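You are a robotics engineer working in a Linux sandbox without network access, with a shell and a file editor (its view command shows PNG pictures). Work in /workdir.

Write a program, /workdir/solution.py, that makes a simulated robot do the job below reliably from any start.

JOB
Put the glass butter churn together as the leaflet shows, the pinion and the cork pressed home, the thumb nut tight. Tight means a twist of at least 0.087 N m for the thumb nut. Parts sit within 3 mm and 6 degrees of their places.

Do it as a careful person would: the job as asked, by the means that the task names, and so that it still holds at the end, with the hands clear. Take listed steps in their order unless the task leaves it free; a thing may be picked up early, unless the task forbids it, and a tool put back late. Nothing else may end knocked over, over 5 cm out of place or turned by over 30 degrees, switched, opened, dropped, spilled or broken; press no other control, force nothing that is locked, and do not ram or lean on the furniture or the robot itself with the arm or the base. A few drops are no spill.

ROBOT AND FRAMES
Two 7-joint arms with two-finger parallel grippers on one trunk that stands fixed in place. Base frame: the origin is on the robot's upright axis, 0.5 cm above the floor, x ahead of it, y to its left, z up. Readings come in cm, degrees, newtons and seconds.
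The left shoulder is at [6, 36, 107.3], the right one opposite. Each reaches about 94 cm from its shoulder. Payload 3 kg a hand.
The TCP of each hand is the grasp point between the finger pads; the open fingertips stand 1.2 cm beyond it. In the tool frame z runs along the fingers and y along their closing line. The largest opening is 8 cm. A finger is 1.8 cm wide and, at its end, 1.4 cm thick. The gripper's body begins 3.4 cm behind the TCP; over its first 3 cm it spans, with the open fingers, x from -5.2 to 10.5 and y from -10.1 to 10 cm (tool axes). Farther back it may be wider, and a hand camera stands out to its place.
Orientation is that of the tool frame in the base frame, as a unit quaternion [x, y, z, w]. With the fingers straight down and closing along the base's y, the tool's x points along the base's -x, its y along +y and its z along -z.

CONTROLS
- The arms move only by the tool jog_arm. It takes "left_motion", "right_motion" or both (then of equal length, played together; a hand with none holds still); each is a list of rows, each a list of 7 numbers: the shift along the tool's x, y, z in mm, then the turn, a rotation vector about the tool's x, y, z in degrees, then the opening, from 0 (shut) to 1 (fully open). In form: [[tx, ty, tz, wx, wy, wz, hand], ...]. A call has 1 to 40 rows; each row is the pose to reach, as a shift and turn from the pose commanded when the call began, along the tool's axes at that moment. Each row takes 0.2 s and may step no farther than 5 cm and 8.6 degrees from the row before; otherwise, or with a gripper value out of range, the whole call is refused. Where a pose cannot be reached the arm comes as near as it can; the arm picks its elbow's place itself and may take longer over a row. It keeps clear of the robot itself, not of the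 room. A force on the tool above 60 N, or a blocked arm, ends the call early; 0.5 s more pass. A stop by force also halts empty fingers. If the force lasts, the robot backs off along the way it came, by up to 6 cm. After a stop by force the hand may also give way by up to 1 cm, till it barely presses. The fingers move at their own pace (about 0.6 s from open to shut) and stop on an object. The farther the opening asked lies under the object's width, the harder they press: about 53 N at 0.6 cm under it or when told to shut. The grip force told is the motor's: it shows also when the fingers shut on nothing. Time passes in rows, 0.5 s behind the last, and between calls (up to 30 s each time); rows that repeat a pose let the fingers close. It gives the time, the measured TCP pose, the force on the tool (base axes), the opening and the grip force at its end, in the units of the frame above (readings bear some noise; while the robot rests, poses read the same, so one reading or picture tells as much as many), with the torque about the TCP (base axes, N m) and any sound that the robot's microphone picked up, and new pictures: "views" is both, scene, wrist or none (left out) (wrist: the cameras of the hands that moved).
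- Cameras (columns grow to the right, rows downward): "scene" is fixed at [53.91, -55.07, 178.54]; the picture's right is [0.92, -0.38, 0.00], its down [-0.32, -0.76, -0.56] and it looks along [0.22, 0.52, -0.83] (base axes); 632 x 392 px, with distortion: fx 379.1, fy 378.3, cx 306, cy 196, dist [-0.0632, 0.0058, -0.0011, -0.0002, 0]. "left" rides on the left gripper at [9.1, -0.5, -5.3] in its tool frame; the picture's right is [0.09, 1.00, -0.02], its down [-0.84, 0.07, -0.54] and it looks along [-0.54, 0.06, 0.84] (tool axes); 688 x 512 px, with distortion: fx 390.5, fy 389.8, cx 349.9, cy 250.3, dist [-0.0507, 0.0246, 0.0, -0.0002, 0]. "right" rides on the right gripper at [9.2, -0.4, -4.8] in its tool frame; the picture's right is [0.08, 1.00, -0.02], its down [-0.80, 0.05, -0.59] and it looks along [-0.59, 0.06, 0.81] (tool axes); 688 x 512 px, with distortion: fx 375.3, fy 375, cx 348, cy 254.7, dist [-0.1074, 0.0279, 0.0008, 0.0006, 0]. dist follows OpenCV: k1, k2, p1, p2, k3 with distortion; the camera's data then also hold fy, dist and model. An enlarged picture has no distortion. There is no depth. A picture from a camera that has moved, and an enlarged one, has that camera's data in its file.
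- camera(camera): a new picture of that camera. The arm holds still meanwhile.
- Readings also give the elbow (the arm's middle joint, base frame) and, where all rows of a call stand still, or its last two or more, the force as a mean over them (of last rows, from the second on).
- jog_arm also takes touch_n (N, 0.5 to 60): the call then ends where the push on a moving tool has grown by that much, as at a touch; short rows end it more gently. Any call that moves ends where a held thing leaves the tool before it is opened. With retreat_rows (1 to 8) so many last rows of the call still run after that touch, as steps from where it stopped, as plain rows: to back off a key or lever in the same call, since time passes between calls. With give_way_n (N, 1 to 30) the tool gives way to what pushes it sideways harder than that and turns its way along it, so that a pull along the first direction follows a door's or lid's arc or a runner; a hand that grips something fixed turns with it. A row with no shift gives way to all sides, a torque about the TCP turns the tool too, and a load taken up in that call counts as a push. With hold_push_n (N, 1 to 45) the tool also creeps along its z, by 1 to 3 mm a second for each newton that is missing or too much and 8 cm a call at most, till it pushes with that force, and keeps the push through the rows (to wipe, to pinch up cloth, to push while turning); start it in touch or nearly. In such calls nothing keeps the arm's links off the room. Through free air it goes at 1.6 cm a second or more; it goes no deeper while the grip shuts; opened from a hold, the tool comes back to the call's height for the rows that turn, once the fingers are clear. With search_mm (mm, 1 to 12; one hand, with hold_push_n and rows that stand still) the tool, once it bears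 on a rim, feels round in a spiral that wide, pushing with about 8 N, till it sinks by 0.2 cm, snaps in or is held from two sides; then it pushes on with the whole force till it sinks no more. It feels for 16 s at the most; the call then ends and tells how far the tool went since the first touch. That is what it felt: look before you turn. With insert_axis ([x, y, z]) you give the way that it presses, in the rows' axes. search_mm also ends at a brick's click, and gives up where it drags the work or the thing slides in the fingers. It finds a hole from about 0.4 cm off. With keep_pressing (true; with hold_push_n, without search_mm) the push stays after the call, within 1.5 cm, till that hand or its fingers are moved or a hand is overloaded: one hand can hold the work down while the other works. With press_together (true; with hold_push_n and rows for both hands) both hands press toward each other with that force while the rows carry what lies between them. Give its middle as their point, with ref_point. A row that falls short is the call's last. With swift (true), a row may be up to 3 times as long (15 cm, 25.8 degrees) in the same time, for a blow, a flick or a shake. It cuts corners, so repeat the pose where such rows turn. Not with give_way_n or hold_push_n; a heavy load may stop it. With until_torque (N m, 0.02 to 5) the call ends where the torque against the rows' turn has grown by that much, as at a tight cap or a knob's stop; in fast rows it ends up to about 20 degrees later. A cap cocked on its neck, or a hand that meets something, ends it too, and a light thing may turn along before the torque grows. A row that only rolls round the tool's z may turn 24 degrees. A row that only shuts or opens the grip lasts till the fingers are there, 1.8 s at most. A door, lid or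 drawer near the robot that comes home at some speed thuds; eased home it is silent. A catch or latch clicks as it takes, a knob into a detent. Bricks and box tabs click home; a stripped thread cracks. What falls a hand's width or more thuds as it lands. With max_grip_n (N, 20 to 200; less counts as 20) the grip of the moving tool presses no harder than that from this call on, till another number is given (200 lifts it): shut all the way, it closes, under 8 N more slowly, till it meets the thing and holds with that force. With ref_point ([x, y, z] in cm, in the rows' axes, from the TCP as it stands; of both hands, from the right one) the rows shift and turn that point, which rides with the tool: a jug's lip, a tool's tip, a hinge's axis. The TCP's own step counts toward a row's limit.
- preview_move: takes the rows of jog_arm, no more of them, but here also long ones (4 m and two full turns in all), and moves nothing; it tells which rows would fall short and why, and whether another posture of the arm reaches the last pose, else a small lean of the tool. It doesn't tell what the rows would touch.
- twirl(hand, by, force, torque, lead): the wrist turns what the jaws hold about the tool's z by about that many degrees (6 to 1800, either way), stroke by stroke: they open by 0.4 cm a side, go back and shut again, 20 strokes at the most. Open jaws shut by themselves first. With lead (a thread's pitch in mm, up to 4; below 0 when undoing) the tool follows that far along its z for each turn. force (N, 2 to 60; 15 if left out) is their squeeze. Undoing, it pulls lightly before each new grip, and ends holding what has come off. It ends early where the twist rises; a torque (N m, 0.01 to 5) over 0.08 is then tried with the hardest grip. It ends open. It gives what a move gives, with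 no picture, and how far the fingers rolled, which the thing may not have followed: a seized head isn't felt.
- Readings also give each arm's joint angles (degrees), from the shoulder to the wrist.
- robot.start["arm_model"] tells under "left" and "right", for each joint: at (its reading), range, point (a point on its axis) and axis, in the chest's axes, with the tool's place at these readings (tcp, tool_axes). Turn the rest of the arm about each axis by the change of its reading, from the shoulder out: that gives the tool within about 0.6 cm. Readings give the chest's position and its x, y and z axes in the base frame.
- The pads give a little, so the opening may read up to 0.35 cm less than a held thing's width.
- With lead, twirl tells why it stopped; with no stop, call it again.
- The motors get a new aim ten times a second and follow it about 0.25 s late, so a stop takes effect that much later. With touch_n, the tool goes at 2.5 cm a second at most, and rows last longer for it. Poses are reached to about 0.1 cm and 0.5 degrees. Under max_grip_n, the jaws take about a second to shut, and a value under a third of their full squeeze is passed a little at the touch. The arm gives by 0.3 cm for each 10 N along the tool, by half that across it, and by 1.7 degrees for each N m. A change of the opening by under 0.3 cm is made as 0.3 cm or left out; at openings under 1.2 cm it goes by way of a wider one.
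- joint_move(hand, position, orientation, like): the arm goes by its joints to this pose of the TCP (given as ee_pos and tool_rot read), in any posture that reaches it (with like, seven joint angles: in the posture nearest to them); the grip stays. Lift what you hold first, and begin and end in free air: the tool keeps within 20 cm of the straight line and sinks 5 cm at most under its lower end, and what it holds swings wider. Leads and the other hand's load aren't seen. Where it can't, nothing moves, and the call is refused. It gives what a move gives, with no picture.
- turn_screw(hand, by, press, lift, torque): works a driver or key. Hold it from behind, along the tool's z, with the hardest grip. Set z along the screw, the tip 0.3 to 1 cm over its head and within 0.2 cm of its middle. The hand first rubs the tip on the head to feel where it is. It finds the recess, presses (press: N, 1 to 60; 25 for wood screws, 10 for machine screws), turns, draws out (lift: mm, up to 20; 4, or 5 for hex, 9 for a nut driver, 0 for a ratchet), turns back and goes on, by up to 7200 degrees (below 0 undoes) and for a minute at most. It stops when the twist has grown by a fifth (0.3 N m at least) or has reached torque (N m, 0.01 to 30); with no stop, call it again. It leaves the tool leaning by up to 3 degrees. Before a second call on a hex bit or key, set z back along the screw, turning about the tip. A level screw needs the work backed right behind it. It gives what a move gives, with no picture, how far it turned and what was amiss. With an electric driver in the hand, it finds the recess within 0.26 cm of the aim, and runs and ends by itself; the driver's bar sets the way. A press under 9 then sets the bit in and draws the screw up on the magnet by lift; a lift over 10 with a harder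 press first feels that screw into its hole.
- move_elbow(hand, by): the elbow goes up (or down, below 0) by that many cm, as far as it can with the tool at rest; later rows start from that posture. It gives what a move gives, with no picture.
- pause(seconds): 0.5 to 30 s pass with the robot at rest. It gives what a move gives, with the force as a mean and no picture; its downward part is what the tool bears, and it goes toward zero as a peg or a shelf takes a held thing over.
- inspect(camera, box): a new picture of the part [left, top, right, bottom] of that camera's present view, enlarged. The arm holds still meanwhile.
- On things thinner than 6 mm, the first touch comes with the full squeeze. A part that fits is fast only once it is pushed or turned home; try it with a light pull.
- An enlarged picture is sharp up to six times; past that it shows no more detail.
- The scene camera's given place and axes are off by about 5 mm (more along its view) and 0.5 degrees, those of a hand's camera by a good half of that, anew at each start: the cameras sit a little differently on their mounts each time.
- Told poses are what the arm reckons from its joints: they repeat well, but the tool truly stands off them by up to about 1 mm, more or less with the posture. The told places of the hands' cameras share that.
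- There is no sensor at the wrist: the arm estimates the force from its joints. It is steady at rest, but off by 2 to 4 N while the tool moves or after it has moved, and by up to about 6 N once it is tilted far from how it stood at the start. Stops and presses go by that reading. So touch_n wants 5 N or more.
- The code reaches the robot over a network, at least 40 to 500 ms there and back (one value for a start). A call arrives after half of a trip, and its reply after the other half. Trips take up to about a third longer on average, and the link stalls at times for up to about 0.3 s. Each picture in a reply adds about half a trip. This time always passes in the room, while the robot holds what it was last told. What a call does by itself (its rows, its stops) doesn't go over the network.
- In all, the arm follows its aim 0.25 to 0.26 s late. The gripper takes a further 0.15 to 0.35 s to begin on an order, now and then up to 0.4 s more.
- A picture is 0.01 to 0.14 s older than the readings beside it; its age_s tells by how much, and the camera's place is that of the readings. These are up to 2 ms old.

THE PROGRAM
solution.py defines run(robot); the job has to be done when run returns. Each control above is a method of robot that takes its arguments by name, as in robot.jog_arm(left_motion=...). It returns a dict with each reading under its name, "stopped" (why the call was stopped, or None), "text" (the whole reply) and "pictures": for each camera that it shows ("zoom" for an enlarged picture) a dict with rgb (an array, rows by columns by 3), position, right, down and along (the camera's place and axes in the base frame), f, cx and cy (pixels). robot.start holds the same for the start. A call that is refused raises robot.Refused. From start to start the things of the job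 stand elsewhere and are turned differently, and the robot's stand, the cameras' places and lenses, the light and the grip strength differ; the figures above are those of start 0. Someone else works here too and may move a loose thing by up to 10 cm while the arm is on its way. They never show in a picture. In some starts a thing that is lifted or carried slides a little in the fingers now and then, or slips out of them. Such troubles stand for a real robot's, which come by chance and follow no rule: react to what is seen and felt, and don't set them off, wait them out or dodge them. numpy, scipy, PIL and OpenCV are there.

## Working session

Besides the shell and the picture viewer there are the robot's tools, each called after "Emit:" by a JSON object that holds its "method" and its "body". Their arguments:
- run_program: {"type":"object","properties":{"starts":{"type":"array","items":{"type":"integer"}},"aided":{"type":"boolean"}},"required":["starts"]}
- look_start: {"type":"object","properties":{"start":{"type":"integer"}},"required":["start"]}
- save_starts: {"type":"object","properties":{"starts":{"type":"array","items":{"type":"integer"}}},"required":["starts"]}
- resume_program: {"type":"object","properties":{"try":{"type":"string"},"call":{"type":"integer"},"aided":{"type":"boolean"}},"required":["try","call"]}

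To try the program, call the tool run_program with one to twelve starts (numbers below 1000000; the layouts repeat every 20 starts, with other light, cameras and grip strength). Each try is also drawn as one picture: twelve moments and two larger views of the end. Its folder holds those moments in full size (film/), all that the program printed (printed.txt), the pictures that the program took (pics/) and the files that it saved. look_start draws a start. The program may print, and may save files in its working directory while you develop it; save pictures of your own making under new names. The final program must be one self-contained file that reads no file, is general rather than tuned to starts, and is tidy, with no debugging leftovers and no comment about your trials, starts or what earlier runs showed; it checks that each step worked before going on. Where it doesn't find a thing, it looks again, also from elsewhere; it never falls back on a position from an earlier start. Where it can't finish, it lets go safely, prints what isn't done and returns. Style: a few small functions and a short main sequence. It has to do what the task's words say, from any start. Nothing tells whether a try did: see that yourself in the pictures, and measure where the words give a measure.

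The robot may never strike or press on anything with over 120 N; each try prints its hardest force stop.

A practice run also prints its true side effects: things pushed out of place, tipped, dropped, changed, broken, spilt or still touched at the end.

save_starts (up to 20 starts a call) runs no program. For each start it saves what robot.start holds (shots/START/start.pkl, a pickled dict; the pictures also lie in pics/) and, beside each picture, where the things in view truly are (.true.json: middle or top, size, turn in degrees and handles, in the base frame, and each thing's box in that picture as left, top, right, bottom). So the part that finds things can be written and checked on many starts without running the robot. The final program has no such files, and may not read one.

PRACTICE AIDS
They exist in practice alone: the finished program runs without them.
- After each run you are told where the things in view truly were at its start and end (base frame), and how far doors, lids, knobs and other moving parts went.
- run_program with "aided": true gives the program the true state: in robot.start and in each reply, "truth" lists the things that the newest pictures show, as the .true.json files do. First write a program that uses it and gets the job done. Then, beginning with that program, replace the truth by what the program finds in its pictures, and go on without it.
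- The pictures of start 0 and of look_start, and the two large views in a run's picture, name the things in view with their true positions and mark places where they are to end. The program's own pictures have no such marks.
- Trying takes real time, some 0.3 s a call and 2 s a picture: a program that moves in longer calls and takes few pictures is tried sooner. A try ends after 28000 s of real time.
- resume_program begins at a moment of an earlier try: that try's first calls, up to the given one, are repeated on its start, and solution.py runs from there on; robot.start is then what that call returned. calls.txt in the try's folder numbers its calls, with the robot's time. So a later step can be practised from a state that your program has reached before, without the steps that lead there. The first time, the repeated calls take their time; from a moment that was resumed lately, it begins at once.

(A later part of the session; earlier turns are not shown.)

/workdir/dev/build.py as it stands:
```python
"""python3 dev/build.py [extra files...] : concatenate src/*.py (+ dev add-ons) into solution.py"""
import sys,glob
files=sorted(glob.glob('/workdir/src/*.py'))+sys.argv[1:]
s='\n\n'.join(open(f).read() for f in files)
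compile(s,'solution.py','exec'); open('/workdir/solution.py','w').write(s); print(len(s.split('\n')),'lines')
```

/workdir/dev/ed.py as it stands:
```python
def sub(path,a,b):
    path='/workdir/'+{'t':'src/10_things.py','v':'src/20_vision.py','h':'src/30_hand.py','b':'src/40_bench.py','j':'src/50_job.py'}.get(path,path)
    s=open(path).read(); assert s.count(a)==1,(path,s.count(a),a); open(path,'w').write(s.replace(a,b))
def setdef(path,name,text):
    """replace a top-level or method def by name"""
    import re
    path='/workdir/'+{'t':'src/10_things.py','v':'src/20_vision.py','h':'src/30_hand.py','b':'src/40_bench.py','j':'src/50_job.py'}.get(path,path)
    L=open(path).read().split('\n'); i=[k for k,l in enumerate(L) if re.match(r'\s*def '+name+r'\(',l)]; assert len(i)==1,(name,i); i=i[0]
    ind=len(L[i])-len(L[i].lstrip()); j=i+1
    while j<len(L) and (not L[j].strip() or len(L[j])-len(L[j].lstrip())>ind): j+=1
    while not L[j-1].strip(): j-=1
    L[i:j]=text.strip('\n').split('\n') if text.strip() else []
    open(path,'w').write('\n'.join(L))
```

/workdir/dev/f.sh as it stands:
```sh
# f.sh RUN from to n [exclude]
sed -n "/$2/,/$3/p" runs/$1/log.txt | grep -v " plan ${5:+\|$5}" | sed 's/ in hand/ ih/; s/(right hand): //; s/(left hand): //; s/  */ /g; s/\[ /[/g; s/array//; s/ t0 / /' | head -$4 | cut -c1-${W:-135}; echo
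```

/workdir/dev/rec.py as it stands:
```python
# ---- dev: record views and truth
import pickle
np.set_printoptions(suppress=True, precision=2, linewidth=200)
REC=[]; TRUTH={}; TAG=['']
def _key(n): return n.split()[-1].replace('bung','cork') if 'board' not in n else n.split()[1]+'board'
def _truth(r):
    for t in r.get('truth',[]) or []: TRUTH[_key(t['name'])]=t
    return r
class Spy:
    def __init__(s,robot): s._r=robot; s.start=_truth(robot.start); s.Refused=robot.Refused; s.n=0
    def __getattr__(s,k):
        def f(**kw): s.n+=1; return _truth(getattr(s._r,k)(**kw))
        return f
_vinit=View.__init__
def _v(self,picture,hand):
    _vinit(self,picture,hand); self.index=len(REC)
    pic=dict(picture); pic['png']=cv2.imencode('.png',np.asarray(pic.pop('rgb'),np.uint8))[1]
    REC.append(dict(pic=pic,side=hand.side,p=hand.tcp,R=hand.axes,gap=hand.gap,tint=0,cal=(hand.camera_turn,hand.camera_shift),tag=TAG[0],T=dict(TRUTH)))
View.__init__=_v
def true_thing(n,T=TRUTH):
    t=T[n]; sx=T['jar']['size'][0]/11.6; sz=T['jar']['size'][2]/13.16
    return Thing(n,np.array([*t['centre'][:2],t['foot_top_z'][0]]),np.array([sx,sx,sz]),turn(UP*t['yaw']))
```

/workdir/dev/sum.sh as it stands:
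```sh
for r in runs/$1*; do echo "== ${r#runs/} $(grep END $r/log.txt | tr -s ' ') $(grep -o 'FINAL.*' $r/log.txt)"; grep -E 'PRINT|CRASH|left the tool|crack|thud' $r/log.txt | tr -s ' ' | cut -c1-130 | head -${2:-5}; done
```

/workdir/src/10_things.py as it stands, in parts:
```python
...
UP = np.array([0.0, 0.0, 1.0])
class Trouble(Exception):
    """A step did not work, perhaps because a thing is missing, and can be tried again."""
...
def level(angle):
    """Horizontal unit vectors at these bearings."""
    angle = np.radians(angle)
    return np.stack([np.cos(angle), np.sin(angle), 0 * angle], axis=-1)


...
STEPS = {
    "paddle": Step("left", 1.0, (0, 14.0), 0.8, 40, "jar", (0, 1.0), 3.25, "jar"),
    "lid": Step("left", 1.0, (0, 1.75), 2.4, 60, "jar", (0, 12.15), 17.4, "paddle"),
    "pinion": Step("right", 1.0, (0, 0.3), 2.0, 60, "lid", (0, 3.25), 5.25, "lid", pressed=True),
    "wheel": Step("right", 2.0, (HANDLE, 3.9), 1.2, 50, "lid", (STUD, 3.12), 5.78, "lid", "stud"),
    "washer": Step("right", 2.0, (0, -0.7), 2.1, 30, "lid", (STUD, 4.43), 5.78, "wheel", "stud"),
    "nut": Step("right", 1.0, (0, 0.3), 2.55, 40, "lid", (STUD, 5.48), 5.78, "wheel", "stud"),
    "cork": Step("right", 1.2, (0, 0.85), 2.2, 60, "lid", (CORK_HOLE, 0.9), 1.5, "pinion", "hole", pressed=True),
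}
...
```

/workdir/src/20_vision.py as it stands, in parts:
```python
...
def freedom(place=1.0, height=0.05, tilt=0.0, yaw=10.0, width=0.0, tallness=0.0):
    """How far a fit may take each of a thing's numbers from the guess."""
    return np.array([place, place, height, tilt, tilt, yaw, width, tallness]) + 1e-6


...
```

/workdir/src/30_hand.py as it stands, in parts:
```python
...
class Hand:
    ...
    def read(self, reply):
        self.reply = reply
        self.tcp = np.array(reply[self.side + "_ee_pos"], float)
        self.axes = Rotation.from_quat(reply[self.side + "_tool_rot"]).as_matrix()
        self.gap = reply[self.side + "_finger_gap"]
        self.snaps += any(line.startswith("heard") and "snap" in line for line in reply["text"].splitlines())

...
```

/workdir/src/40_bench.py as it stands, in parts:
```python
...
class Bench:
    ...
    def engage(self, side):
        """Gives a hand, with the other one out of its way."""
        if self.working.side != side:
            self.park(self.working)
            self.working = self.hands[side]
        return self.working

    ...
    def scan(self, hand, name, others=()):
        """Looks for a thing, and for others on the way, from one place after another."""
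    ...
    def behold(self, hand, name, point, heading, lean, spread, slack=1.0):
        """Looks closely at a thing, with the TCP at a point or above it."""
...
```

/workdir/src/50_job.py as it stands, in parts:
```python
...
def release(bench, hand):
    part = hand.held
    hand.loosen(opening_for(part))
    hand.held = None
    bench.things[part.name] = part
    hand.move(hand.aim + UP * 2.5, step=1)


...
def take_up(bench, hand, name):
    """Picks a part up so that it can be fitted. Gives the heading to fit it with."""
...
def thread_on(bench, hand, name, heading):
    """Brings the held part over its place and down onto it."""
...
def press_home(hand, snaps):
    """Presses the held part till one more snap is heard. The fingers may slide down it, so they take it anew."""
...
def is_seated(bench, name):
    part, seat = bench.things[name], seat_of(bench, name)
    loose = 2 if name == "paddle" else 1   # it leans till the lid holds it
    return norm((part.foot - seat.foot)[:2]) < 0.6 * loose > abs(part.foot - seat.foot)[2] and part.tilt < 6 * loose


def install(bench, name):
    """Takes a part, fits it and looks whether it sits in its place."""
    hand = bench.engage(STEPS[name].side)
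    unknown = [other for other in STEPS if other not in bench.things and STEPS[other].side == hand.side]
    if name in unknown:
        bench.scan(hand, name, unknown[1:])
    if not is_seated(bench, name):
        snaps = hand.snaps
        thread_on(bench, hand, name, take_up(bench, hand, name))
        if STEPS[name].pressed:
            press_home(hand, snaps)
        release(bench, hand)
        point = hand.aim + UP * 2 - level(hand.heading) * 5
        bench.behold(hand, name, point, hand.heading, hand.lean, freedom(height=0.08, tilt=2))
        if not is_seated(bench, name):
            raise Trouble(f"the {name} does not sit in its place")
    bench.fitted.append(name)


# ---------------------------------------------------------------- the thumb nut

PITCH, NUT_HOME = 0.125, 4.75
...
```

Emit:
{"method": "resume_program", "body": {"try": "029_start73", "call": 536, "aided": true}}

```text
start 73: the program ran to its end; ended at 702 s after 34 calls; force stops 0; side effects: none; picture: runs/032_start73/film.png
truly, at the start (base frame, cm): butter churn jar middle [80.8, -9.3, 91.0], turned -133.0 degrees; churn paddle middle [79.3, 23.3, 93.4], turned 158.0 degrees; churn lid middle [75.7, 11.6, 88.6], turned -34.0 degrees; crank wheel middle [77.5, -35.2, 89.9], turned 143.0 degrees; steel washer middle [79.3, -44.0, 87.1], turned -7.0 degrees; cork bung middle [81.5, -26.3, 87.2], turned -7.0 degrees; brass pinion middle [73.1, -28.4, 86.8], turned -28.0 degrees; thumb nut middle [71.8, -42.8, 86.8], turned 178.0 degrees
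truly, at the end (base frame, cm): butter churn jar middle [80.9, -7.7, 91.0], turned -149.0 degrees; churn paddle middle [80.9, -7.7, 93.4], turned 128.0 degrees; churn lid middle [80.9, -7.8, 98.7], turned -7.0 degrees; crank wheel middle [85.0, -8.2, 101.9], turned -12.0 degrees; steel washer middle [84.9, -8.3, 100.3], turned -28.0 degrees; cork bung middle [78.1, -7.5, 98.0], turned -15.0 degrees; brass pinion middle [80.9, -7.7, 99.8], turned -21.0 degrees; thumb nut middle [84.9, -8.3, 101.3], turned -125.0 degrees; churn gear board middle [75.7, -35.0, 86.0], turned -97.0 degrees; churn lid board middle [77.7, 18.6, 86.7], turned -90.0 degrees; apple ring middle [94.0, -35.9, 85.4], turned 177.0 degrees; apple ring middle [93.9, -28.8, 85.5], turned -3.0 degrees
truly, parts that move: linen unit top drawer slides from 0 (shut) to 565 (open) mm: 0 at the start, 0 to 0 on the way, 0 at the end; kitchen scale tare button slides from 0 (shut) to 2 (open) mm: -0 at the start, -0 to -0 on the way, -0 at the end; fruit dryer heat dial turns from 0 (shut) to 210 (open) degrees: 0 at the start, 0 to 0 on the way, 0 at the end; fruit dryer top tray slides from 0 (shut) to 149 (open) mm: 0 at the start, 0 to 0 on the way, 0 at the end; larder cupboard drawer slides from 0 (shut) to 565 (open) mm: 0 at the start, 0 to 0 on the way, 0 at the end; fruit dryer bottom tray slides from 0 (shut) to 149 (open) mm: 0 at the start, 0 to 0 on the way, 0 at the end; fruit dryer middle tray slides from 0 (shut) to 149 (open) mm: 0 at the start, 0 to 0 on the way, 0 at the end
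```

```bash
cd /workdir && W=170 bash dev/f.sh 032_start73 "lower" "END" 30
```

```text
 686 #560 lower 0.54 
 688 #561 jog {'hold_push_n'} None heard: snap [78.28 -7.18 98.99] f [0.5, -2.4, 43.9] gap 1.92
 689 #562 press_home 
 693 #567 glance cork[78.11 -7.57 96.88] y-11 t0.5 ERR[0.01 -0.07 -0.12] y4 v6 (cork q0.94)
 693 #567 is_seated True SEAT cork [0.01 -0.03 -0.02] 0.5
 697 #569 rest_at [57.03 -36. 109.98] [-112.8, 46.1, 116.1, 142.8, -71.0, 41.1, -132.3] None
 697 #570 FINAL pad 0.0/-0.0/0 lid 0.1/+0.0/0 pin 0.1/-0.0/0 whe 0.1/+0.1/0 was 0.0/+0.1/0 nut 0.0/+0.1/0 cor 0.0/+0.1/0
 697 #570 END cpu 2 pics 7
```

```bash
cd /workdir && python3 - <<'E'
exec(open('dev/ed.py').read())
sub('t','(0, 0.85), 2.2','(0, 0.98), 2.2')
setdef('j','install','''
def install(bench, name):
    """Takes a part and fits it. A snap, or else a look, tells that it sits in its place."""
    hand = bench.engage(STEPS[name].side)
    unknown = [other for other in STEPS if other not in bench.things and STEPS[other].side == hand.side]
    if name in unknown:
        bench.scan(hand, name, unknown[1:])
    if not is_seated(bench, name):
        snaps = hand.snaps
        thread_on(bench, hand, name, take_up(bench, hand, name))
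        if STEPS[name].pressed:
            press_home(hand, snaps)
            release(bench, hand)
        else:
            release(bench, hand)
            point = hand.aim + UP * 2 - level(hand.heading) * 5
            bench.behold(hand, name, point, hand.heading, hand.lean, freedom(height=0.08, tilt=2))
            if not is_seated(bench, name):
                raise Trouble(f"the {name} does not sit in its place")
    bench.fitted.append(name)
''')
E
python3 dev/build.py dev/rec.py dev/log.py
```

```text
1326 lines
```

Emit:
{"method": "run_program", "body": {"starts": [57,58,59,60,64,66,67,69,71,72,75,83], "aided": true}}

```text
start 57: the program ran to its end; ended at 794 s after 543 calls; force stops 0; side effects: none; picture: runs/033_start57/film.png
truly, at the start (base frame, cm): butter churn jar middle [65.4, 3.4, 100.5], turned 19.0 degrees; churn paddle middle [72.6, 30.9, 103.4], turned -76.0 degrees; churn lid middle [67.1, 18.2, 97.6], turned -130.0 degrees; crank wheel middle [64.8, -24.0, 99.1], turned 145.0 degrees; steel washer middle [67.0, -33.1, 95.8], turned -5.0 degrees; cork bung middle [68.7, -14.6, 95.9], turned -5.0 degrees; brass pinion middle [57.9, -14.0, 95.5], turned -114.0 degrees; thumb nut middle [58.7, -32.3, 95.4], turned -41.0 degrees; churn gear board middle [62.9, -23.9, 94.5], turned -95.0 degrees; churn lid board middle [70.0, 23.7, 95.3], turned -96.0 degrees
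truly, at the end (base frame, cm): butter churn jar middle [65.5, 5.0, 100.5], turned 3.0 degrees; churn paddle middle [65.6, 5.0, 103.4], turned -117.0 degrees; churn lid middle [65.6, 5.1, 109.8], turned -29.0 degrees; crank wheel middle [69.3, 2.9, 113.6], turned -45.0 degrees; cork bung middle [63.0, 6.5, 108.9], turned -52.0 degrees; brass pinion middle [65.6, 5.0, 111.2], turned -142.0 degrees; thumb nut middle [69.2, 3.0, 112.9], turned 81.0 degrees; churn gear board middle [62.9, -23.9, 94.5], turned -95.0 degrees; churn lid board middle [70.0, 23.7, 95.3], turned -96.0 degrees; apple ring middle [84.4, -28.2, 93.7], turned -6.0 degrees; apple ring middle [84.7, -20.4, 93.8], turned -6.0 degrees; lettuce heart middle [94.1, 51.9, 96.2], turned -5.0 degrees; apple ring middle [85.0, -12.6, 93.8], turned -6.0 degrees
truly, parts that move: kitchen scale tare button slides from 0 (shut) to 2 (open) mm: -0 at the start, -0 to -0 on the way, -0 at the end; larder cupboard drawer slides from 0 (shut) to 622 (open) mm: 0 at the start, 0 to 0 on the way, 0 at the end; fruit dryer heat dial turns from 0 (shut) to 210 (open) degrees: 0 at the start, 0 to 0 on the way, 0 at the end; fruit dryer top tray slides from 0 (shut) to 172 (open) mm: 0 at the start, 0 to 0 on the way, 0 at the end; fruit dryer middle tray slides from 0 (shut) to 172 (open) mm: 0 at the start, 0 to 0 on the way, 0 at the end; fruit dryer bottom tray slides from 0 (shut) to 172 (open) mm: 0 at the start, 0 to 0 on the way, 0 at the end

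start 58: the program ran to its end; ended at 460 s after 293 calls; force stops 0; side effects: none; picture: runs/033_start58/film.png
truly, at the start (base frame, cm): butter churn jar middle [70.9, 13.2, 89.8], turned -119.0 degrees; churn paddle middle [63.6, 42.6, 92.2], turned 121.0 degrees; churn lid middle [63.5, 31.9, 87.3], turned -25.0 degrees; crank wheel middle [69.5, -15.0, 88.5], turned 143.0 degrees; steel washer middle [71.2, -23.2, 85.7], turned -7.0 degrees; cork bung middle [73.3, -6.6, 85.8], turned 155.0 degrees; brass pinion middle [63.4, -8.0, 85.4], turned -75.0 degrees; thumb nut middle [62.1, -21.2, 85.4], turned -131.0 degrees; churn gear board middle [67.8, -14.8, 84.6], turned -97.0 degrees; churn lid board middle [63.4, 34.7, 85.3], turned -86.0 degrees; apple ring middle [85.9, -14.3, 84.0], turned 6.0 degrees; apple ring middle [84.8, -7.3, 84.0], turned 6.0 degrees; breakfast bowl middle [83.4, 30.5, 87.2], turned 6.0 degrees; apple ring middle [83.6, -0.4, 84.0], turned -174.0 degrees
truly, at the end (base frame, cm): butter churn jar middle [70.8, 13.2, 89.8], turned -119.0 degrees; churn paddle middle [70.7, 13.1, 92.2], turned 96.0 degrees; churn lid middle [70.7, 13.2, 97.7], turned 0.0 degrees; crank wheel middle [74.6, 13.2, 101.0], turned -1.0 degrees; steel washer middle [74.6, 13.2, 99.3], turned -15.0 degrees; cork bung middle [73.3, -6.6, 85.8], turned 155.0 degrees; brass pinion middle [70.7, 13.2, 98.9], turned -75.0 degrees; thumb nut middle [69.1, -18.0, 85.4], turned -126.0 degrees; churn lid board middle [63.4, 34.7, 85.3], turned -86.0 degrees; lettuce heart middle [79.6, 58.3, 86.0], turned 5.0 degrees; churn gear board middle [67.8, -14.8, 84.6], turned -97.0 degrees; lettuce heart middle [78.8, 66.3, 86.2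], turned 5.0 degrees; salad tray middle [79.3, 62.8, 84.4], turned -84.0 degrees; breakfast bowl middle [83.4, 30.5, 87.2], turned 6.0 degrees; apple ring middle [85.9, -14.3, 84.0], turned 6.0 degrees
truly, parts that move: linen unit top drawer slides from 0 (shut) to 559 (open) mm: 0 at the start, 0 to 0 on the way, 0 at the end; kitchen scale tare button slides from 0 (shut) to 2 (open) mm: -0 at the start, -0 to -0 on the way, -0 at the end; salad spinner crank turns from 0 (shut) to 360 (open) degrees: -0 at the start, -0 to -0 on the way, -0 at the end; fruit dryer heat dial turns from 0 (shut) to 210 (open) degrees: 0 at the start, 0 to 0 on the way, 0 at the end; fruit dryer top tray slides from 0 (shut) to 154 (open) mm: 0 at the start, 0 to 0 on the way, 0 at the end; larder cupboard drawer slides from 0 (shut) to 559 (open) mm: 0 at the start, 0 to 0 on the way, 0 at the end; linen unit second drawer slides from 0 (shut) to 559 (open) mm: 0 at the start, 0 to 0 on the way, 0 at the end; fruit dryer bottom tray slides from 0 (shut) to 154 (open) mm: 0 at the start, 0 to 0 on the way, 0 at the end

start 59: the program ran to its end; ended at 784 s after 550 calls; force stops 0; side effects: none; picture: runs/033_start59/film.png
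truly, at the start (base frame, cm): butter churn jar middle [70.1, -0.8, 98.4], turned 146.0 degrees; churn paddle middle [75.5, 37.7, 101.0], turned -63.0 degrees; churn lid middle [71.3, 20.2, 95.6], turned 64.0 degrees; crank wheel middle [76.0, -28.1, 97.0], turned 150.0 degrees; steel washer middle [79.3, -37.6, 93.9], turned 0.0 degrees; cork bung middle [79.4, -17.5, 94.0], turned 78.0 degrees; brass pinion middle [69.3, -16.4, 93.6], turned -24.0 degrees; thumb nut middle [68.4, -35.5, 93.6], turned -90.0 degrees; churn lid board middle [73.7, 28.2, 93.4], turned -99.0 degrees; churn gear board middle [74.0, -28.1, 92.7], turned -90.0 degrees
truly, at the end (base frame, cm): butter churn jar middle [69.8, 1.9, 98.4], turned 132.0 degrees; churn paddle middle [69.8, 2.0, 101.0], turned -107.0 degrees; churn lid middle [69.7, 2.0, 107.0], turned -7.0 degrees; crank wheel middle [74.4, 1.5, 110.6], turned 3.0 degrees; cork bung middle [66.6, 2.3, 106.2], turned 62.0 degrees; brass pinion middle [69.8, 2.0, 108.3], turned -26.0 degrees; thumb nut middle [74.3, 1.4, 109.9], turned -134.0 degrees; churn gear board middle [74.0, -28.1, 92.7], turned -90.0 degrees; churn lid board middle [73.7, 28.2, 93.4], turned -99.0 degrees; apple ring middle [91.3, -31.1, 92.0], turned -2.0 degrees; apple ring middle [91.1, -23.4, 92.0], turned -2.0 degrees; lettuce heart middle [95.1, 48.7, 94.4], turned 0.0 degrees
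truly, parts that move: kitchen scale tare button slides from 0 (shut) to 2 (open) mm: -0 at the start, -0 to -0 on the way, -0 at the end; larder cupboard drawer slides from 0 (shut) to 615 (open) mm: 0 at the start, 0 to 0 on the way, 0 at the end; fruit dryer heat dial turns from 0 (shut) to 210 (open) degrees: 0 at the start, 0 to 0 on the way, 0 at the end; fruit dryer bottom tray slides from 0 (shut) to 173 (open) mm: 0 at the start, 0 to 0 on the way, 0 at the end; fruit dryer middle tray slides from 0 (shut) to 173 (open) mm: 0 at the start, 0 to 0 on the way, 0 at the end; fruit dryer top tray slides from 0 (shut) to 173 (open) mm: 0 at the start, 0 to 0 on the way, 0 at the end

start 60: the program ran to its end; ended at 936 s after 556 calls; force stops 0; side effects: none; picture: runs/033_start60/film.png
truly, at the start (base frame, cm): butter churn jar middle [74.2, -1.8, 89.0], turned -174.0 degrees; churn paddle middle [72.4, 32.0, 91.3], turned 119.0 degrees; churn lid middle [69.7, 22.2, 86.6], turned 137.0 degrees; crank wheel middle [72.2, -27.2, 87.8], turned 147.0 degrees; steel washer middle [74.5, -35.5, 85.1], turned -3.0 degrees; cork bung middle [75.5, -18.4, 85.2], turned -125.0 degrees; brass pinion middle [65.4, -16.7, 84.9], turned 60.0 degrees; thumb nut middle [64.6, -35.7, 84.8], turned 95.0 degrees; churn gear board middle [70.5, -27.1, 84.1], turned -93.0 degrees; churn lid board middle [69.3, 26.1, 84.7], turned -86.0 degrees
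truly, at the end (base frame, cm): butter churn jar middle [74.0, 0.3, 89.0], turned 171.0 degrees; churn paddle middle [74.0, 0.2, 91.3], turned 79.0 degrees; churn lid middle [73.9, 0.2, 96.5], turned -8.0 degrees; crank wheel middle [77.8, -0.4, 99.6], turned -4.0 degrees; cork bung middle [71.3, 0.5, 95.8], turned -149.0 degrees; brass pinion middle [74.0, 0.2, 97.6], turned 53.0 degrees; thumb nut middle [77.8, -0.4, 99.0], turned 62.0 degrees; churn gear board middle [70.5, -27.1, 84.1], turned -93.0 degrees; churn lid board middle [69.3, 26.1, 84.7], turned -86.0 degrees; lettuce heart middle [87.2, 51.2, 86.0], turned 1.0 degrees; lettuce heart middle [87.5, 43.6, 85.8], turned 3.0 degrees; salad tray middle [87.5, 48.3, 83.9], turned -89.0 degrees; apple ring middle [88.6, -28.9, 83.5], turned 1.0 degrees; apple ring middle [87.9, -21.9, 83.5], turned 1.0 degrees; apple ring middle [87.3, -15.0, 83.5], turned 1.0 degrees
truly, parts that move: linen unit top drawer slides from 0 (shut) to 558 (open) mm: 0 at the start, 0 to 0 on the way, 0 at the end; linen unit second drawer slides from 0 (shut) to 558 (open) mm: 0 at the start, 0 to 0 on the way, 0 at the end; salad spinner crank turns from 0 (shut) to 360 (open) degrees: 0 at the start, 0 to 0 on the way, 0 at the end; fruit dryer heat dial turns from 0 (shut) to 210 (open) degrees: 0 at the start, 0 to 0 on the way, 0 at the end; fruit dryer top tray slides from 0 (shut) to 165 (open) mm: 0 at the start, 0 to 0 on the way, 0 at the end; larder cupboard drawer slides from 0 (shut) to 558 (open) mm: 0 at the start, 0 to 0 on the way, 0 at the end; fruit dryer bottom tray slides from 0 (shut) to 165 (open) mm: 0 at the start, 0 to 0 on the way, 0 at the end; fruit dryer middle tray slides from 0 (shut) to 165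 (open) mm: 0 at the start, 0 to 0 on the way, 0 at the end

start 64: the program ran to its end; ended at 905 s after 611 calls; force stops 0; side effects: none; picture: runs/033_start64/film.png
truly, at the start (base frame, cm): butter churn jar middle [73.7, 1.4, 91.0], turned -18.0 degrees; churn paddle middle [72.2, 28.6, 93.7], turned 87.0 degrees; churn lid middle [68.4, 17.0, 88.4], turned -150.0 degrees; crank wheel middle [73.2, -22.8, 89.7], turned 145.0 degrees; steel washer middle [75.3, -31.2, 86.7], turned -5.0 degrees; cork bung middle [76.7, -14.0, 86.8], turned 43.0 degrees; brass pinion middle [66.3, -12.2, 86.4], turned 133.0 degrees; thumb nut middle [67.5, -28.6, 86.4], turned -39.0 degrees; churn gear board middle [71.4, -22.7, 85.5], turned -95.0 degrees; churn lid board middle [70.5, 24.6, 86.2], turned -93.0 degrees
truly, at the end (base frame, cm): butter churn jar middle [73.8, 3.1, 91.0], turned -34.0 degrees; churn paddle middle [73.9, 3.1, 93.7], turned 55.0 degrees; churn lid middle [73.9, 3.1, 99.5], turned -43.0 degrees; crank wheel middle [76.9, 0.4, 103.0], turned -35.0 degrees; cork bung middle [71.9, 5.0, 98.7], turned -12.0 degrees; brass pinion middle [73.9, 3.1, 100.7], turned 124.0 degrees; thumb nut middle [76.8, 0.5, 102.3], turned 125.0 degrees; churn gear board middle [71.4, -22.7, 85.5], turned -95.0 degrees; churn lid board middle [70.5, 24.6, 86.2], turned -93.0 degrees; lettuce heart middle [90.8, 47.6, 86.9], turned 0.0 degrees; lettuce heart middle [90.7, 55.1, 87.1], turned 0.0 degrees; salad tray middle [90.8, 52.0, 85.3], turned -90.0 degrees; apple ring middle [90.0, -26.0, 84.9], turned 0.0 degrees; apple ring middle [89.5, -19.0, 84.9], turned 0.0 degrees
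truly, parts that move: kitchen scale tare button slides from 0 (shut) to 2 (open) mm: -0 at the start, -0 to -0 on the way, -0 at the end; larder cupboard drawer slides from 0 (shut) to 564 (open) mm: 0 at the start, 0 to 0 on the way, 0 at the end; fruit dryer top tray slides from 0 (shut) to 161 (open) mm: 0 at the start, 0 to 0 on the way, 0 at the end; fruit dryer heat dial turns from 0 (shut) to 210 (open) degrees: 0 at the start, 0 to 0 on the way, 0 at the end; fruit dryer middle tray slides from 0 (shut) to 161 (open) mm: 0 at the start, 0 to 0 on the way, 0 at the end; fruit dryer bottom tray slides from 0 (shut) to 161 (open) mm: 0 at the start, 0 to 0 on the way, 0 at the end

start 66: the program ran to its end; ended at 924 s after 658 calls; force stops 0; side effects: none; picture: runs/033_start66/film.png
truly, at the start (base frame, cm): butter churn jar middle [74.3, 11.4, 93.2], turned -127.0 degrees; churn paddle middle [72.3, 38.0, 95.5], turned -106.0 degrees; churn lid middle [67.7, 27.0, 90.8], turned 50.0 degrees; crank wheel middle [73.4, -14.7, 92.0], turned 165.0 degrees; steel washer middle [78.4, -22.0, 89.3], turned 15.0 degrees; cork bung middle [73.8, -5.0, 89.4], turned 15.0 degrees; brass pinion middle [65.6, -7.0, 89.0], turned 74.0 degrees; thumb nut middle [67.6, -24.3, 89.0], turned -151.0 degrees; churn gear board middle [71.7, -15.2, 88.2], turned -75.0 degrees; churn lid board middle [68.8, 31.1, 88.9], turned -90.0 degrees; apple ring middle [87.6, -13.0, 87.6], turned 2.0 degrees; apple ring middle [88.3, -20.2, 87.6], turned 2.0 degrees; apple ring middle [86.9, -5.8, 87.6], turned 2.0 degrees
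truly, at the end (base frame, cm): butter churn jar middle [75.2, 13.8, 93.2], turned -137.0 degrees; churn paddle middle [75.3, 13.8, 95.5], turned -137.0 degrees; churn lid middle [75.3, 13.9, 100.8], turned -45.0 degrees; crank wheel middle [78.3, 11.0, 104.0], turned -41.0 degrees; cork bung middle [73.4, 15.9, 100.1], turned -32.0 degrees; brass pinion middle [75.3, 13.8, 101.9], turned 75.0 degrees; thumb nut middle [78.2, 11.0, 103.3], turned 135.0 degrees; churn lid board middle [68.9, 31.3, 88.9], turned -90.0 degrees; churn gear board middle [71.7, -15.2, 88.2], turned -75.0 degrees; lettuce heart middle [86.9, 55.2, 89.9], turned 3.0 degrees; salad tray middle [86.9, 59.7, 88.1], turned -88.0 degrees; apple ring middle [88.3, -20.2, 87.6], turned 2.0 degrees; breakfast bowl middle [88.8, 26.0, 91.0], turned 2.0 degrees
truly, parts that move: kitchen scale tare button slides from 0 (shut) to 2 (open) mm: -0 at the start, -0 to -0 on the way, -0 at the end; larder cupboard drawer slides from 0 (shut) to 578 (open) mm: 0 at the start, 0 to 0 on the way, 0 at the end; salad spinner crank turns from 0 (shut) to 360 (open) degrees: -0 at the start, -0 to -0 on the way, -0 at the end; salad spinner lid turns from 0 (shut) to 96 (open) degrees: -0 at the start, -0 to -0 on the way, -0 at the end; fruit dryer top tray slides from 0 (shut) to 165 (open) mm: 0 at the start, 0 to 0 on the way, 0 at the end; fruit dryer heat dial turns from 0 (shut) to 210 (open) degrees: 0 at the start, 0 to 0 on the way, 0 at the end; fruit dryer middle tray slides from 0 (shut) to 165 (open) mm: 0 at the start, 0 to 0 on the way, 0 at the end; fruit dryer bottom tray slides from 0 (shut) to 165 (open) mm: 0 at the start, 0 to 0 on the way, 0 at the end

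start 67: the program ran to its end; ended at 884 s after 713 calls; force stops 0; side effects: none; picture: runs/033_start67/film.png
truly, at the start (base frame, cm): butter churn jar middle [72.3, 1.1, 93.3], turned 23.0 degrees; churn paddle middle [71.8, 36.4, 96.0], turned -74.0 degrees; churn lid middle [66.7, 23.2, 90.7], turned 20.0 degrees; crank wheel middle [69.5, -22.4, 92.0], turned 150.0 degrees; steel washer middle [72.5, -30.9, 88.9], turned 0.0 degrees; cork bung middle [72.4, -13.1, 89.1], turned 36.0 degrees; brass pinion middle [61.8, -13.0, 88.7], turned 116.0 degrees; thumb nut middle [62.5, -32.5, 88.6], turned -176.0 degrees; churn gear board middle [67.7, -22.5, 87.8], turned -90.0 degrees; apple ring middle [85.2, -26.4, 87.1], turned -3.0 degrees; apple ring middle [85.1, -19.2, 87.1], turned -3.0 degrees; churn lid board middle [69.4, 29.5, 88.5], turned -94.0 degrees
truly, at the end (base frame, cm): butter churn jar middle [72.8, 3.3, 93.3], turned 6.0 degrees; churn paddle middle [72.8, 3.4, 96.0], turned -120.0 degrees; churn lid middle [72.9, 3.4, 101.9], turned -40.0 degrees; crank wheel middle [76.0, 0.8, 105.4], turned -27.0 degrees; cork bung middle [70.7, 5.2, 101.0], turned -20.0 degrees; brass pinion middle [72.8, 3.4, 103.1], turned 107.0 degrees; thumb nut middle [76.0, 0.8, 104.7], turned -172.0 degrees; churn gear board middle [67.7, -22.4, 87.8], turned -90.0 degrees; churn lid board middle [69.4, 29.5, 88.5], turned -94.0 degrees; apple ring middle [85.2, -26.4, 87.1], turned -3.0 degrees; lettuce heart middle [90.0, 48.2, 89.2], turned -3.0 degrees; lettuce heart middle [90.3, 55.9, 89.4], turned -3.0 degrees; apple ring middle [85.1, -19.2, 87.1], turned -3.0 degrees; salad tray middle [90.3, 52.7, 87.5], turned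 -93.0 degrees; apple ring middle [85.0, -12.0, 87.1], turned -3.0 degrees
truly, parts that move: fruit dryer top tray slides from 0 (shut) to 169 (open) mm: 0 at the start, 0 to 0 on the way, 0 at the end; fruit dryer heat dial turns from 0 (shut) to 210 (open) degrees: 0 at the start, 0 to 0 on the way, 0 at the end; larder cupboard drawer slides from 0 (shut) to 573 (open) mm: 0 at the start, 0 to 0 on the way, 0 at the end; fruit dryer middle tray slides from 0 (shut) to 169 (open) mm: 0 at the start, 0 to 0 on the way, 0 at the end; fruit dryer bottom tray slides from 0 (shut) to 169 (open) mm: 0 at the start, 0 to 0 on the way, 0 at the end

start 69: the program ran to its end; ended at 933 s after 627 calls; force stops 0; side effects: none; picture: runs/033_start69/film.png
truly, at the start (base frame, cm): butter churn jar middle [68.0, 8.9, 90.4], turned 125.0 degrees; churn paddle middle [69.1, 41.1, 93.0], turned -65.0 degrees; churn lid middle [68.0, 27.9, 87.7], turned -139.0 degrees; crank wheel middle [74.0, -14.1, 89.1], turned 154.0 degrees; steel washer middle [77.2, -21.8, 86.0], turned 4.0 degrees; cork bung middle [76.2, -5.3, 86.2], turned 4.0 degrees; brass pinion middle [68.5, -5.7, 85.8], turned -40.0 degrees; thumb nut middle [67.8, -24.5, 85.7], turned 16.0 degrees; churn lid board middle [68.0, 34.5, 85.6], turned -85.0 degrees; churn gear board middle [72.4, -14.2, 84.9], turned -86.0 degrees
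truly, at the end (base frame, cm): butter churn jar middle [67.8, 9.3, 90.4], turned 121.0 degrees; churn paddle middle [67.8, 9.3, 93.0], turned -94.0 degrees; churn lid middle [67.9, 9.3, 98.8], turned -27.0 degrees; crank wheel middle [71.2, 7.7, 102.2], turned 0.0 degrees; cork bung middle [65.6, 10.5, 98.0], turned -31.0 degrees; brass pinion middle [67.8, 9.3, 100.0], turned -28.0 degrees; thumb nut middle [71.2, 7.6, 101.5], turned -5.0 degrees; churn lid board middle [68.0, 34.5, 85.6], turned -85.0 degrees; churn gear board middle [72.4, -14.2, 84.9], turned -86.0 degrees; lettuce heart middle [86.3, 54.0, 86.4], turned 3.0 degrees; lettuce heart middle [85.9, 61.9, 86.6], turned 2.0 degrees; salad tray middle [86.2, 58.6, 84.7], turned -87.0 degrees; apple ring middle [88.8, -19.4, 84.2], turned -177.0 degrees; breakfast bowl middle [88.7, 25.8, 87.2], turned 3.0 degrees
truly, parts that move: kitchen scale tare button slides from 0 (shut) to 2 (open) mm: -0 at the start, -0 to -0 on the way, -0 at the end; larder cupboard drawer slides from 0 (shut) to 565 (open) mm: 0 at the start, 0 to 0 on the way, 0 at the end; salad spinner crank turns from 0 (shut) to 360 (open) degrees: -0 at the start, -0 to -0 on the way, -0 at the end; fruit dryer heat dial turns from 0 (shut) to 210 (open) degrees: 0 at the start, 0 to 0 on the way, 0 at the end; linen unit second drawer slides from 0 (shut) to 565 (open) mm: 0 at the start, 0 to 0 on the way, 0 at the end; fruit dryer top tray slides from 0 (shut) to 162 (open) mm: 0 at the start, 0 to 0 on the way, 0 at the end; fruit dryer middle tray slides from 0 (shut) to 162 (open) mm: 0 at the start, 0 to 0 on the way, 0 at the end; fruit dryer bottom tray slides from 0 (shut) to 162 (open) mm: 0 at the start, 0 to 0 on the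 way, 0 at the end

start 71: the program ran to its end; ended at 931 s after 742 calls; force stops 0; side effects: none; picture: runs/033_start71/film.png
truly, at the start (base frame, cm): butter churn jar middle [68.3, 12.2, 103.6], turned -138.0 degrees; churn paddle middle [70.9, 49.5, 106.4], turned -65.0 degrees; churn lid middle [65.2, 40.3, 100.7], turned 7.0 degrees; crank wheel middle [74.1, -16.8, 102.2], turned 158.0 degrees; steel washer middle [78.4, -25.4, 98.9], turned 8.0 degrees; cork bung middle [75.8, -6.5, 99.0], turned -40.0 degrees; brass pinion middle [67.5, -8.7, 98.6], turned 50.0 degrees; thumb nut middle [70.3, -25.9, 98.5], turned -20.0 degrees; churn gear board middle [72.2, -17.1, 97.6], turned -82.0 degrees; churn lid board middle [68.7, 43.4, 98.4], turned -105.0 degrees
truly, at the end (base frame, cm): butter churn jar middle [68.7, 13.7, 103.6], turned -155.0 degrees; churn paddle middle [68.7, 13.7, 106.4], turned -116.0 degrees; churn lid middle [68.8, 13.8, 112.8], turned -38.0 degrees; crank wheel middle [72.3, 11.0, 116.5], turned -50.0 degrees; cork bung middle [66.4, 15.7, 111.8], turned -87.0 degrees; brass pinion middle [68.8, 13.8, 114.1], turned 43.0 degrees; thumb nut middle [72.2, 11.2, 115.8], turned 79.0 degrees; churn lid board middle [68.7, 43.4, 98.4], turned -105.0 degrees; churn gear board middle [72.2, -17.1, 97.6], turned -82.0 degrees; lettuce heart middle [84.8, 67.4, 99.4], turned 8.0 degrees; breakfast bowl middle [89.6, 35.3, 100.1], turned 6.0 degrees; salad tray middle [84.3, 72.5, 97.4], turned -84.0 degrees; lettuce heart middle [83.8, 75.8, 99.7], turned 6.0 degrees
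truly, parts that move: linen unit top drawer slides from 0 (shut) to 645 (open) mm: 0 at the start, 0 to 0 on the way, 0 at the end; kitchen scale tare button slides from 0 (shut) to 2 (open) mm: -0 at the start, -0 to -0 on the way, -0 at the end; salad spinner crank turns from 0 (shut) to 360 (open) degrees: -0 at the start, -0 to -0 on the way, -0 at the end; larder cupboard drawer slides from 0 (shut) to 645 (open) mm: 0 at the start, 0 to 0 on the way, 0 at the end; fruit dryer heat dial turns from 0 (shut) to 210 (open) degrees: 0 at the start, 0 to 0 on the way, 0 at the end; fruit dryer bottom tray slides from 0 (shut) to 196 (open) mm: 0 at the start, 0 to 0 on the way, 0 at the end; fruit dryer middle tray slides from 0 (shut) to 196 (open) mm: 0 at the start, 0 to 0 on the way, 0 at the end; fruit dryer top tray slides from 0 (shut) to 196 (open) mm: 0 at the start, 0 to 0 on the way, 0 at the end

start 72: the program ran to its end; ended at 678 s after 469 calls; force stops 0; side effects: none; picture: runs/033_start72/film.png
truly, at the start (base frame, cm): butter churn jar middle [66.1, 1.3, 100.5], turned -69.0 degrees; churn paddle middle [69.2, 36.4, 103.1], turned 125.0 degrees; churn lid middle [64.9, 20.4, 97.9], turned -4.0 degrees; crank wheel middle [70.9, -26.6, 99.2], turned 47.0 degrees; steel washer middle [75.5, -35.3, 96.2], turned 2.0 degrees; cork bung middle [74.9, -16.1, 96.3], turned 2.0 degrees; brass pinion middle [66.9, -15.8, 95.9], turned 74.0 degrees; thumb nut middle [65.8, -37.5, 95.9], turned 106.0 degrees; churn gear board middle [70.2, -26.3, 95.0], turned -88.0 degrees; churn lid board middle [68.3, 27.0, 95.7], turned -97.0 degrees; apple ring middle [86.3, -31.0, 94.4], turned -2.0 degrees; apple ring middle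 [86.0, -23.2, 94.4], turned 178.0 degrees; apple ring middle [85.8, -15.5, 94.4], turned -2.0 degrees
truly, at the end (base frame, cm): butter churn jar middle [66.6, 2.8, 100.5], turned -84.0 degrees; churn paddle middle [66.6, 2.8, 103.1], turned 83.0 degrees; churn lid middle [66.7, 2.8, 108.9], turned -35.0 degrees; crank wheel middle [70.3, 0.3, 112.3], turned -28.0 degrees; cork bung middle [64.2, 4.5, 108.0], turned -49.0 degrees; brass pinion middle [66.6, 2.8, 110.1], turned 80.0 degrees; thumb nut middle [70.2, 0.3, 111.6], turned -111.0 degrees; churn gear board middle [70.2, -26.3, 95.0], turned -88.0 degrees; churn lid board middle [68.3, 27.0, 95.7], turned -97.0 degrees; apple ring middle [86.3, -31.0, 94.4], turned -2.0 degrees; lettuce heart middle [90.2, 49.4, 97.0], turned 0.0 degrees; apple ring middle [86.0, -23.2, 94.4], turned 178.0 degrees; lettuce heart middle [90.4, 58.0, 97.2], turned -3.0 degrees; salad tray middle [90.5, 54.7, 94.9], turned -92.0 degrees; apple ring middle [85.8, -15.5, 94.4], turned -2.0 degrees
truly, parts that move: kitchen scale tare button slides from 0 (shut) to 2 (open) mm: -0 at the start, -0 to -0 on the way, -0 at the end; larder cupboard drawer slides from 0 (shut) to 620 (open) mm: 0 at the start, 0 to 0 on the way, 0 at the end; fruit dryer heat dial turns from 0 (shut) to 210 (open) degrees: 0 at the start, 0 to 0 on the way, 0 at the end; fruit dryer top tray slides from 0 (shut) to 168 (open) mm: 0 at the start, 0 to 0 on the way, 0 at the end; fruit dryer middle tray slides from 0 (shut) to 168 (open) mm: 0 at the start, 0 to 0 on the way, 0 at the end; fruit dryer bottom tray slides from 0 (shut) to 168 (open) mm: 0 at the start, 0 to 0 on the way, 0 at the end

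start 75: the program ran to its end; ended at 910 s after 623 calls; force stops 0; side effects: none; picture: runs/033_start75/film.png
truly, at the start (base frame, cm): butter churn jar middle [67.2, 14.1, 102.6], turned -99.0 degrees; churn paddle middle [67.4, 54.7, 105.4], turned 119.0 degrees; churn lid middle [66.2, 39.7, 99.7], turned 61.0 degrees; crank wheel middle [74.3, -12.4, 101.2], turned 153.0 degrees; steel washer middle [78.1, -22.3, 97.8], turned 5.0 degrees; cork bung middle [77.2, -1.2, 98.0], turned -129.0 degrees; brass pinion middle [67.8, -2.9, 97.6], turned 95.0 degrees; thumb nut middle [68.2, -19.7, 97.5], turned 171.0 degrees; churn gear board middle [72.2, -12.5, 96.6], turned -87.0 degrees; churn lid board middle [65.9, 48.1, 97.3], turned -83.0 degrees
truly, at the end (base frame, cm): butter churn jar middle [68.6, 16.9, 102.6], turned -128.0 degrees; churn paddle middle [68.6, 17.0, 105.4], turned 53.0 degrees; churn lid middle [68.7, 17.1, 111.8], turned -58.0 degrees; crank wheel middle [71.3, 13.0, 115.5], turned -45.0 degrees; cork bung middle [66.9, 19.9, 110.9], turned -173.0 degrees; brass pinion middle [68.6, 17.0, 113.1], turned 93.0 degrees; thumb nut middle [71.2, 13.0, 114.8], turned -111.0 degrees; churn lid board middle [65.9, 48.1, 97.3], turned -83.0 degrees; churn gear board middle [72.2, -12.5, 96.6], turned -87.0 degrees; breakfast bowl middle [88.7, 38.2, 99.4], turned 7.0 degrees; lettuce heart middle [83.8, 69.7, 98.2], turned 7.0 degrees
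truly, parts that move: linen unit top drawer slides from 0 (shut) to 639 (open) mm: 0 at the start, 0 to 0 on the way, 0 at the end; kitchen scale tare button slides from 0 (shut) to 2 (open) mm: -0 at the start, -0 to -0 on the way, -0 at the end; larder cupboard drawer slides from 0 (shut) to 639 (open) mm: 0 at the start, 0 to 0 on the way, 0 at the end; fruit dryer heat dial turns from 0 (shut) to 210 (open) degrees: 0 at the start, 0 to 0 on the way, 0 at the end; fruit dryer top tray slides from 0 (shut) to 167 (open) mm: 0 at the start, 0 to 0 on the way, 0 at the end; fruit dryer bottom tray slides from 0 (shut) to 167 (open) mm: 0 at the start, 0 to 0 on the way, 0 at the end; fruit dryer middle tray slides from 0 (shut) to 167 (open) mm: 0 at the start, 0 to 0 on the way, 0 at the end

start 83: the program ran to its end; ended at 821 s after 578 calls; force stops 0; side effects: none; picture: runs/033_start83/film.png
truly, at the start (base frame, cm): butter churn jar middle [75.6, 15.9, 89.8], turned -29.0 degrees; churn paddle middle [83.0, 39.8, 92.4], turned -91.0 degrees; churn lid middle [75.5, 28.1, 87.2], turned 144.0 degrees; crank wheel middle [78.5, -13.4, 88.5], turned 164.0 degrees; steel washer middle [83.0, -20.4, 85.5], turned 14.0 degrees; cork bung middle [79.0, -4.4, 85.6], turned 14.0 degrees; brass pinion middle [72.5, -7.6, 85.2], turned 72.0 degrees; thumb nut middle [72.1, -21.7, 85.2], turned 152.0 degrees; churn gear board middle [76.9, -13.9, 84.3], turned -76.0 degrees; churn lid board middle [79.1, 34.3, 85.0], turned -111.0 degrees
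truly, at the end (base frame, cm): butter churn jar middle [75.9, 17.3, 89.8], turned -40.0 degrees; churn paddle middle [75.9, 17.3, 92.4], turned -120.0 degrees; churn lid middle [75.9, 17.3, 98.3], turned -25.0 degrees; crank wheel middle [79.4, 15.6, 101.7], turned -21.0 degrees; cork bung middle [73.6, 18.4, 97.4], turned -26.0 degrees; brass pinion middle [75.9, 17.3, 99.5], turned 77.0 degrees; thumb nut middle [79.3, 15.7, 101.0], turned 30.0 degrees; churn lid board middle [79.1, 34.3, 85.0], turned -111.0 degrees; churn gear board middle [76.9, -13.9, 84.3], turned -76.0 degrees
truly, parts that move: kitchen scale tare button slides from 0 (shut) to 2 (open) mm: -0 at the start, -0 to -0 on the way, -0 at the end; linen unit top drawer slides from 0 (shut) to 560 (open) mm: 0 at the start, 0 to 0 on the way, 0 at the end; larder cupboard drawer slides from 0 (shut) to 560 (open) mm: 0 at the start, 0 to 0 on the way, 0 at the end; salad spinner crank turns from 0 (shut) to 360 (open) degrees: -0 at the start, -0 to -0 on the way, -0 at the end; fruit dryer heat dial turns from 0 (shut) to 210 (open) degrees: 0 at the start, 0 to 0 on the way, 0 at the end; fruit dryer bottom tray slides from 0 (shut) to 168 (open) mm: 0 at the start, 0 to 0 on the way, 0 at the end; fruit dryer top tray slides from 0 (shut) to 168 (open) mm: 0 at the start, 0 to 0 on the way, 0 at the end; fruit dryer middle tray slides from 0 (shut) to 168 (open) mm: 0 at the start, 0 to 0 on the way, 0 at the end
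```

```bash
cd /workdir; bash dev/sum.sh 033 5
```

```text
== 033_start57  789 #543 END cpu 36 pics 128 FINAL pad 0.1/+0.0/0 lid 0.1/+0.1/0 pin 0.1/-0.0/0 whe 0.2/+0.0/0 was 0.2/-0.0/0 nut 0.1/+0.0/0 cor 0.0/+0.0/0
 252 #189 PRINT trouble: the wheel does not sit well in the fingers
== 033_start58  458 #293 END cpu 23 pics 75 FINAL pad 0.1/-0.0/0 lid 0.1/+0.0/0 pin 0.0/-0.0/0 whe 0.1/+0.1/0 was 0.1/+0.1/0 nut 31.7/-14.8/0 cor 20.5/-11.0/0
 351 #228 PRINT trouble: the nut is not where it was
 369 #239 PRINT trouble: the fingers met something on their way down
 386 #249 PRINT trouble: the fingers met something on their way down
 404 #259 PRINT trouble: the fingers met something on their way down
 422 #269 PRINT trouble: the fingers met something on their way down
== 033_start59  778 #550 END cpu 35 pics 136 FINAL pad 0.1/-0.0/0 lid 0.1/+0.0/0 pin 0.1/-0.0/0 whe 0.2/+0.0/0 was 0.1/-0.0/0 nut 0.1/+0.1/0 cor 0.1/-0.0/0
== 033_start60  930 #556 END cpu 38 pics 141 FINAL pad 0.1/+0.0/0 lid 0.1/+0.1/0 pin 0.1/-0.1/0 whe 0.1/-0.1/0 was 0.1/-0.0/0 nut 0.1/+0.0/0 cor 0.1/+0.0/0
 288 #177 jog set() row 4 (right hand): the held thing left the tool [ 74.59 -26.91 92.09] f [-1.5, 1.1, 0.6] gap 0.22
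 288 #177 PRINT trouble: the wheel is not in the fingers
== 033_start64  904 #611 END cpu 37 pics 138 FINAL pad 0.1/+0.0/0 lid 0.1/+0.2/0 pin 0.0/-0.1/0 whe 0.1/+0.0/0 was 0.0/+0.0/0 nut 0.1/+0.0/0 cor 0.0/+0.0/0
 803 #543 PRINT trouble: the nut is no longer between the fingers
== 033_start66  922 #658 END cpu 46 pics 181 FINAL pad 0.1/+0.0/0 lid 0.1/+0.1/0 pin 0.1/-0.1/0 whe 0.2/+0.0/0 was 0.1/-0.1/0 nut 0.1/+0.0/0 cor 0.1/-0.0/0
== 033_start67  883 #713 END cpu 43 pics 173 FINAL pad 0.1/+0.0/0 lid 0.1/+0.1/0 pin 0.1/-0.0/0 whe 0.0/-0.0/0 was 0.1/+0.1/0 nut 0.0/+0.1/0 cor 0.0/+0.0/0
 294 #265 PRINT trouble: the washer does not go on
== 033_start69  932 #627 END cpu 44 pics 144 FINAL pad 0.0/+0.0/0 lid 0.1/+0.1/0 pin 0.1/-0.1/0 whe 0.1/-0.1/0 was 0.0/-0.1/0 nut 0.0/+0.0/0 cor 0.0/-0.1/0
 41 #33 PRINT trouble: the paddle is not where it was
 116 #90 jog set() row 4 (left hand): the held thing left the tool [68.17 27.99 90.19] f [-1.7, -0.1, 1.3] gap 0.0
 116 #90 PRINT trouble: the lid is not in the fingers
 200 #148 PRINT trouble: the lid does not sit in its place
 791 #526 PRINT trouble: the nut is no longer between the fingers
== 033_start71  930 #742 END cpu 41 pics 161 FINAL pad 0.0/+0.0/0 lid 0.1/+0.2/0 pin 0.0/-0.1/0 whe 0.1/-0.0/0 was 0.0/-0.0/0 nut 0.1/+0.0/0 cor 0.0/-0.1/0
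 318 #282 PRINT trouble: the washer does not go on
 432 #387 PRINT trouble: the washer does not go on
== 033_start72  677 #469 END cpu 30 pics 116 FINAL pad 0.0/+0.0/0 lid 0.1/+0.1/0 pin 0.1/+0.0/0 whe 0.0/+0.0/0 was 0.1/+0.1/0 nut 0.1/+0.1/0 cor 0.0/+0.0/1
== 033_start75  905 #623 END cpu 42 pics 155 FINAL pad 0.1/-0.1/1 lid 0.2/+0.1/0 pin 0.1/-0.1/1 whe 0.1/-0.1/0 was 0.1/+0.0/0 nut 0.1/-0.0/0 cor 0.0/-0.1/1
 305 #229 PRINT trouble: the nut is not where it was
 774 #531 PRINT trouble: the nut is no longer between the fingers
 810 #554 PRINT trouble: the nut is no longer between the fingers
== 033_start83  820 #578 END cpu 40 pics 141 FINAL pad 0.0/+0.0/0 lid 0.0/+0.1/0 pin 0.0/-0.0/0 whe 0.2/+0.0/0 was 0.1/+0.0/0 nut 0.0/+0.1/0 cor 0.1/+0.0/0
```

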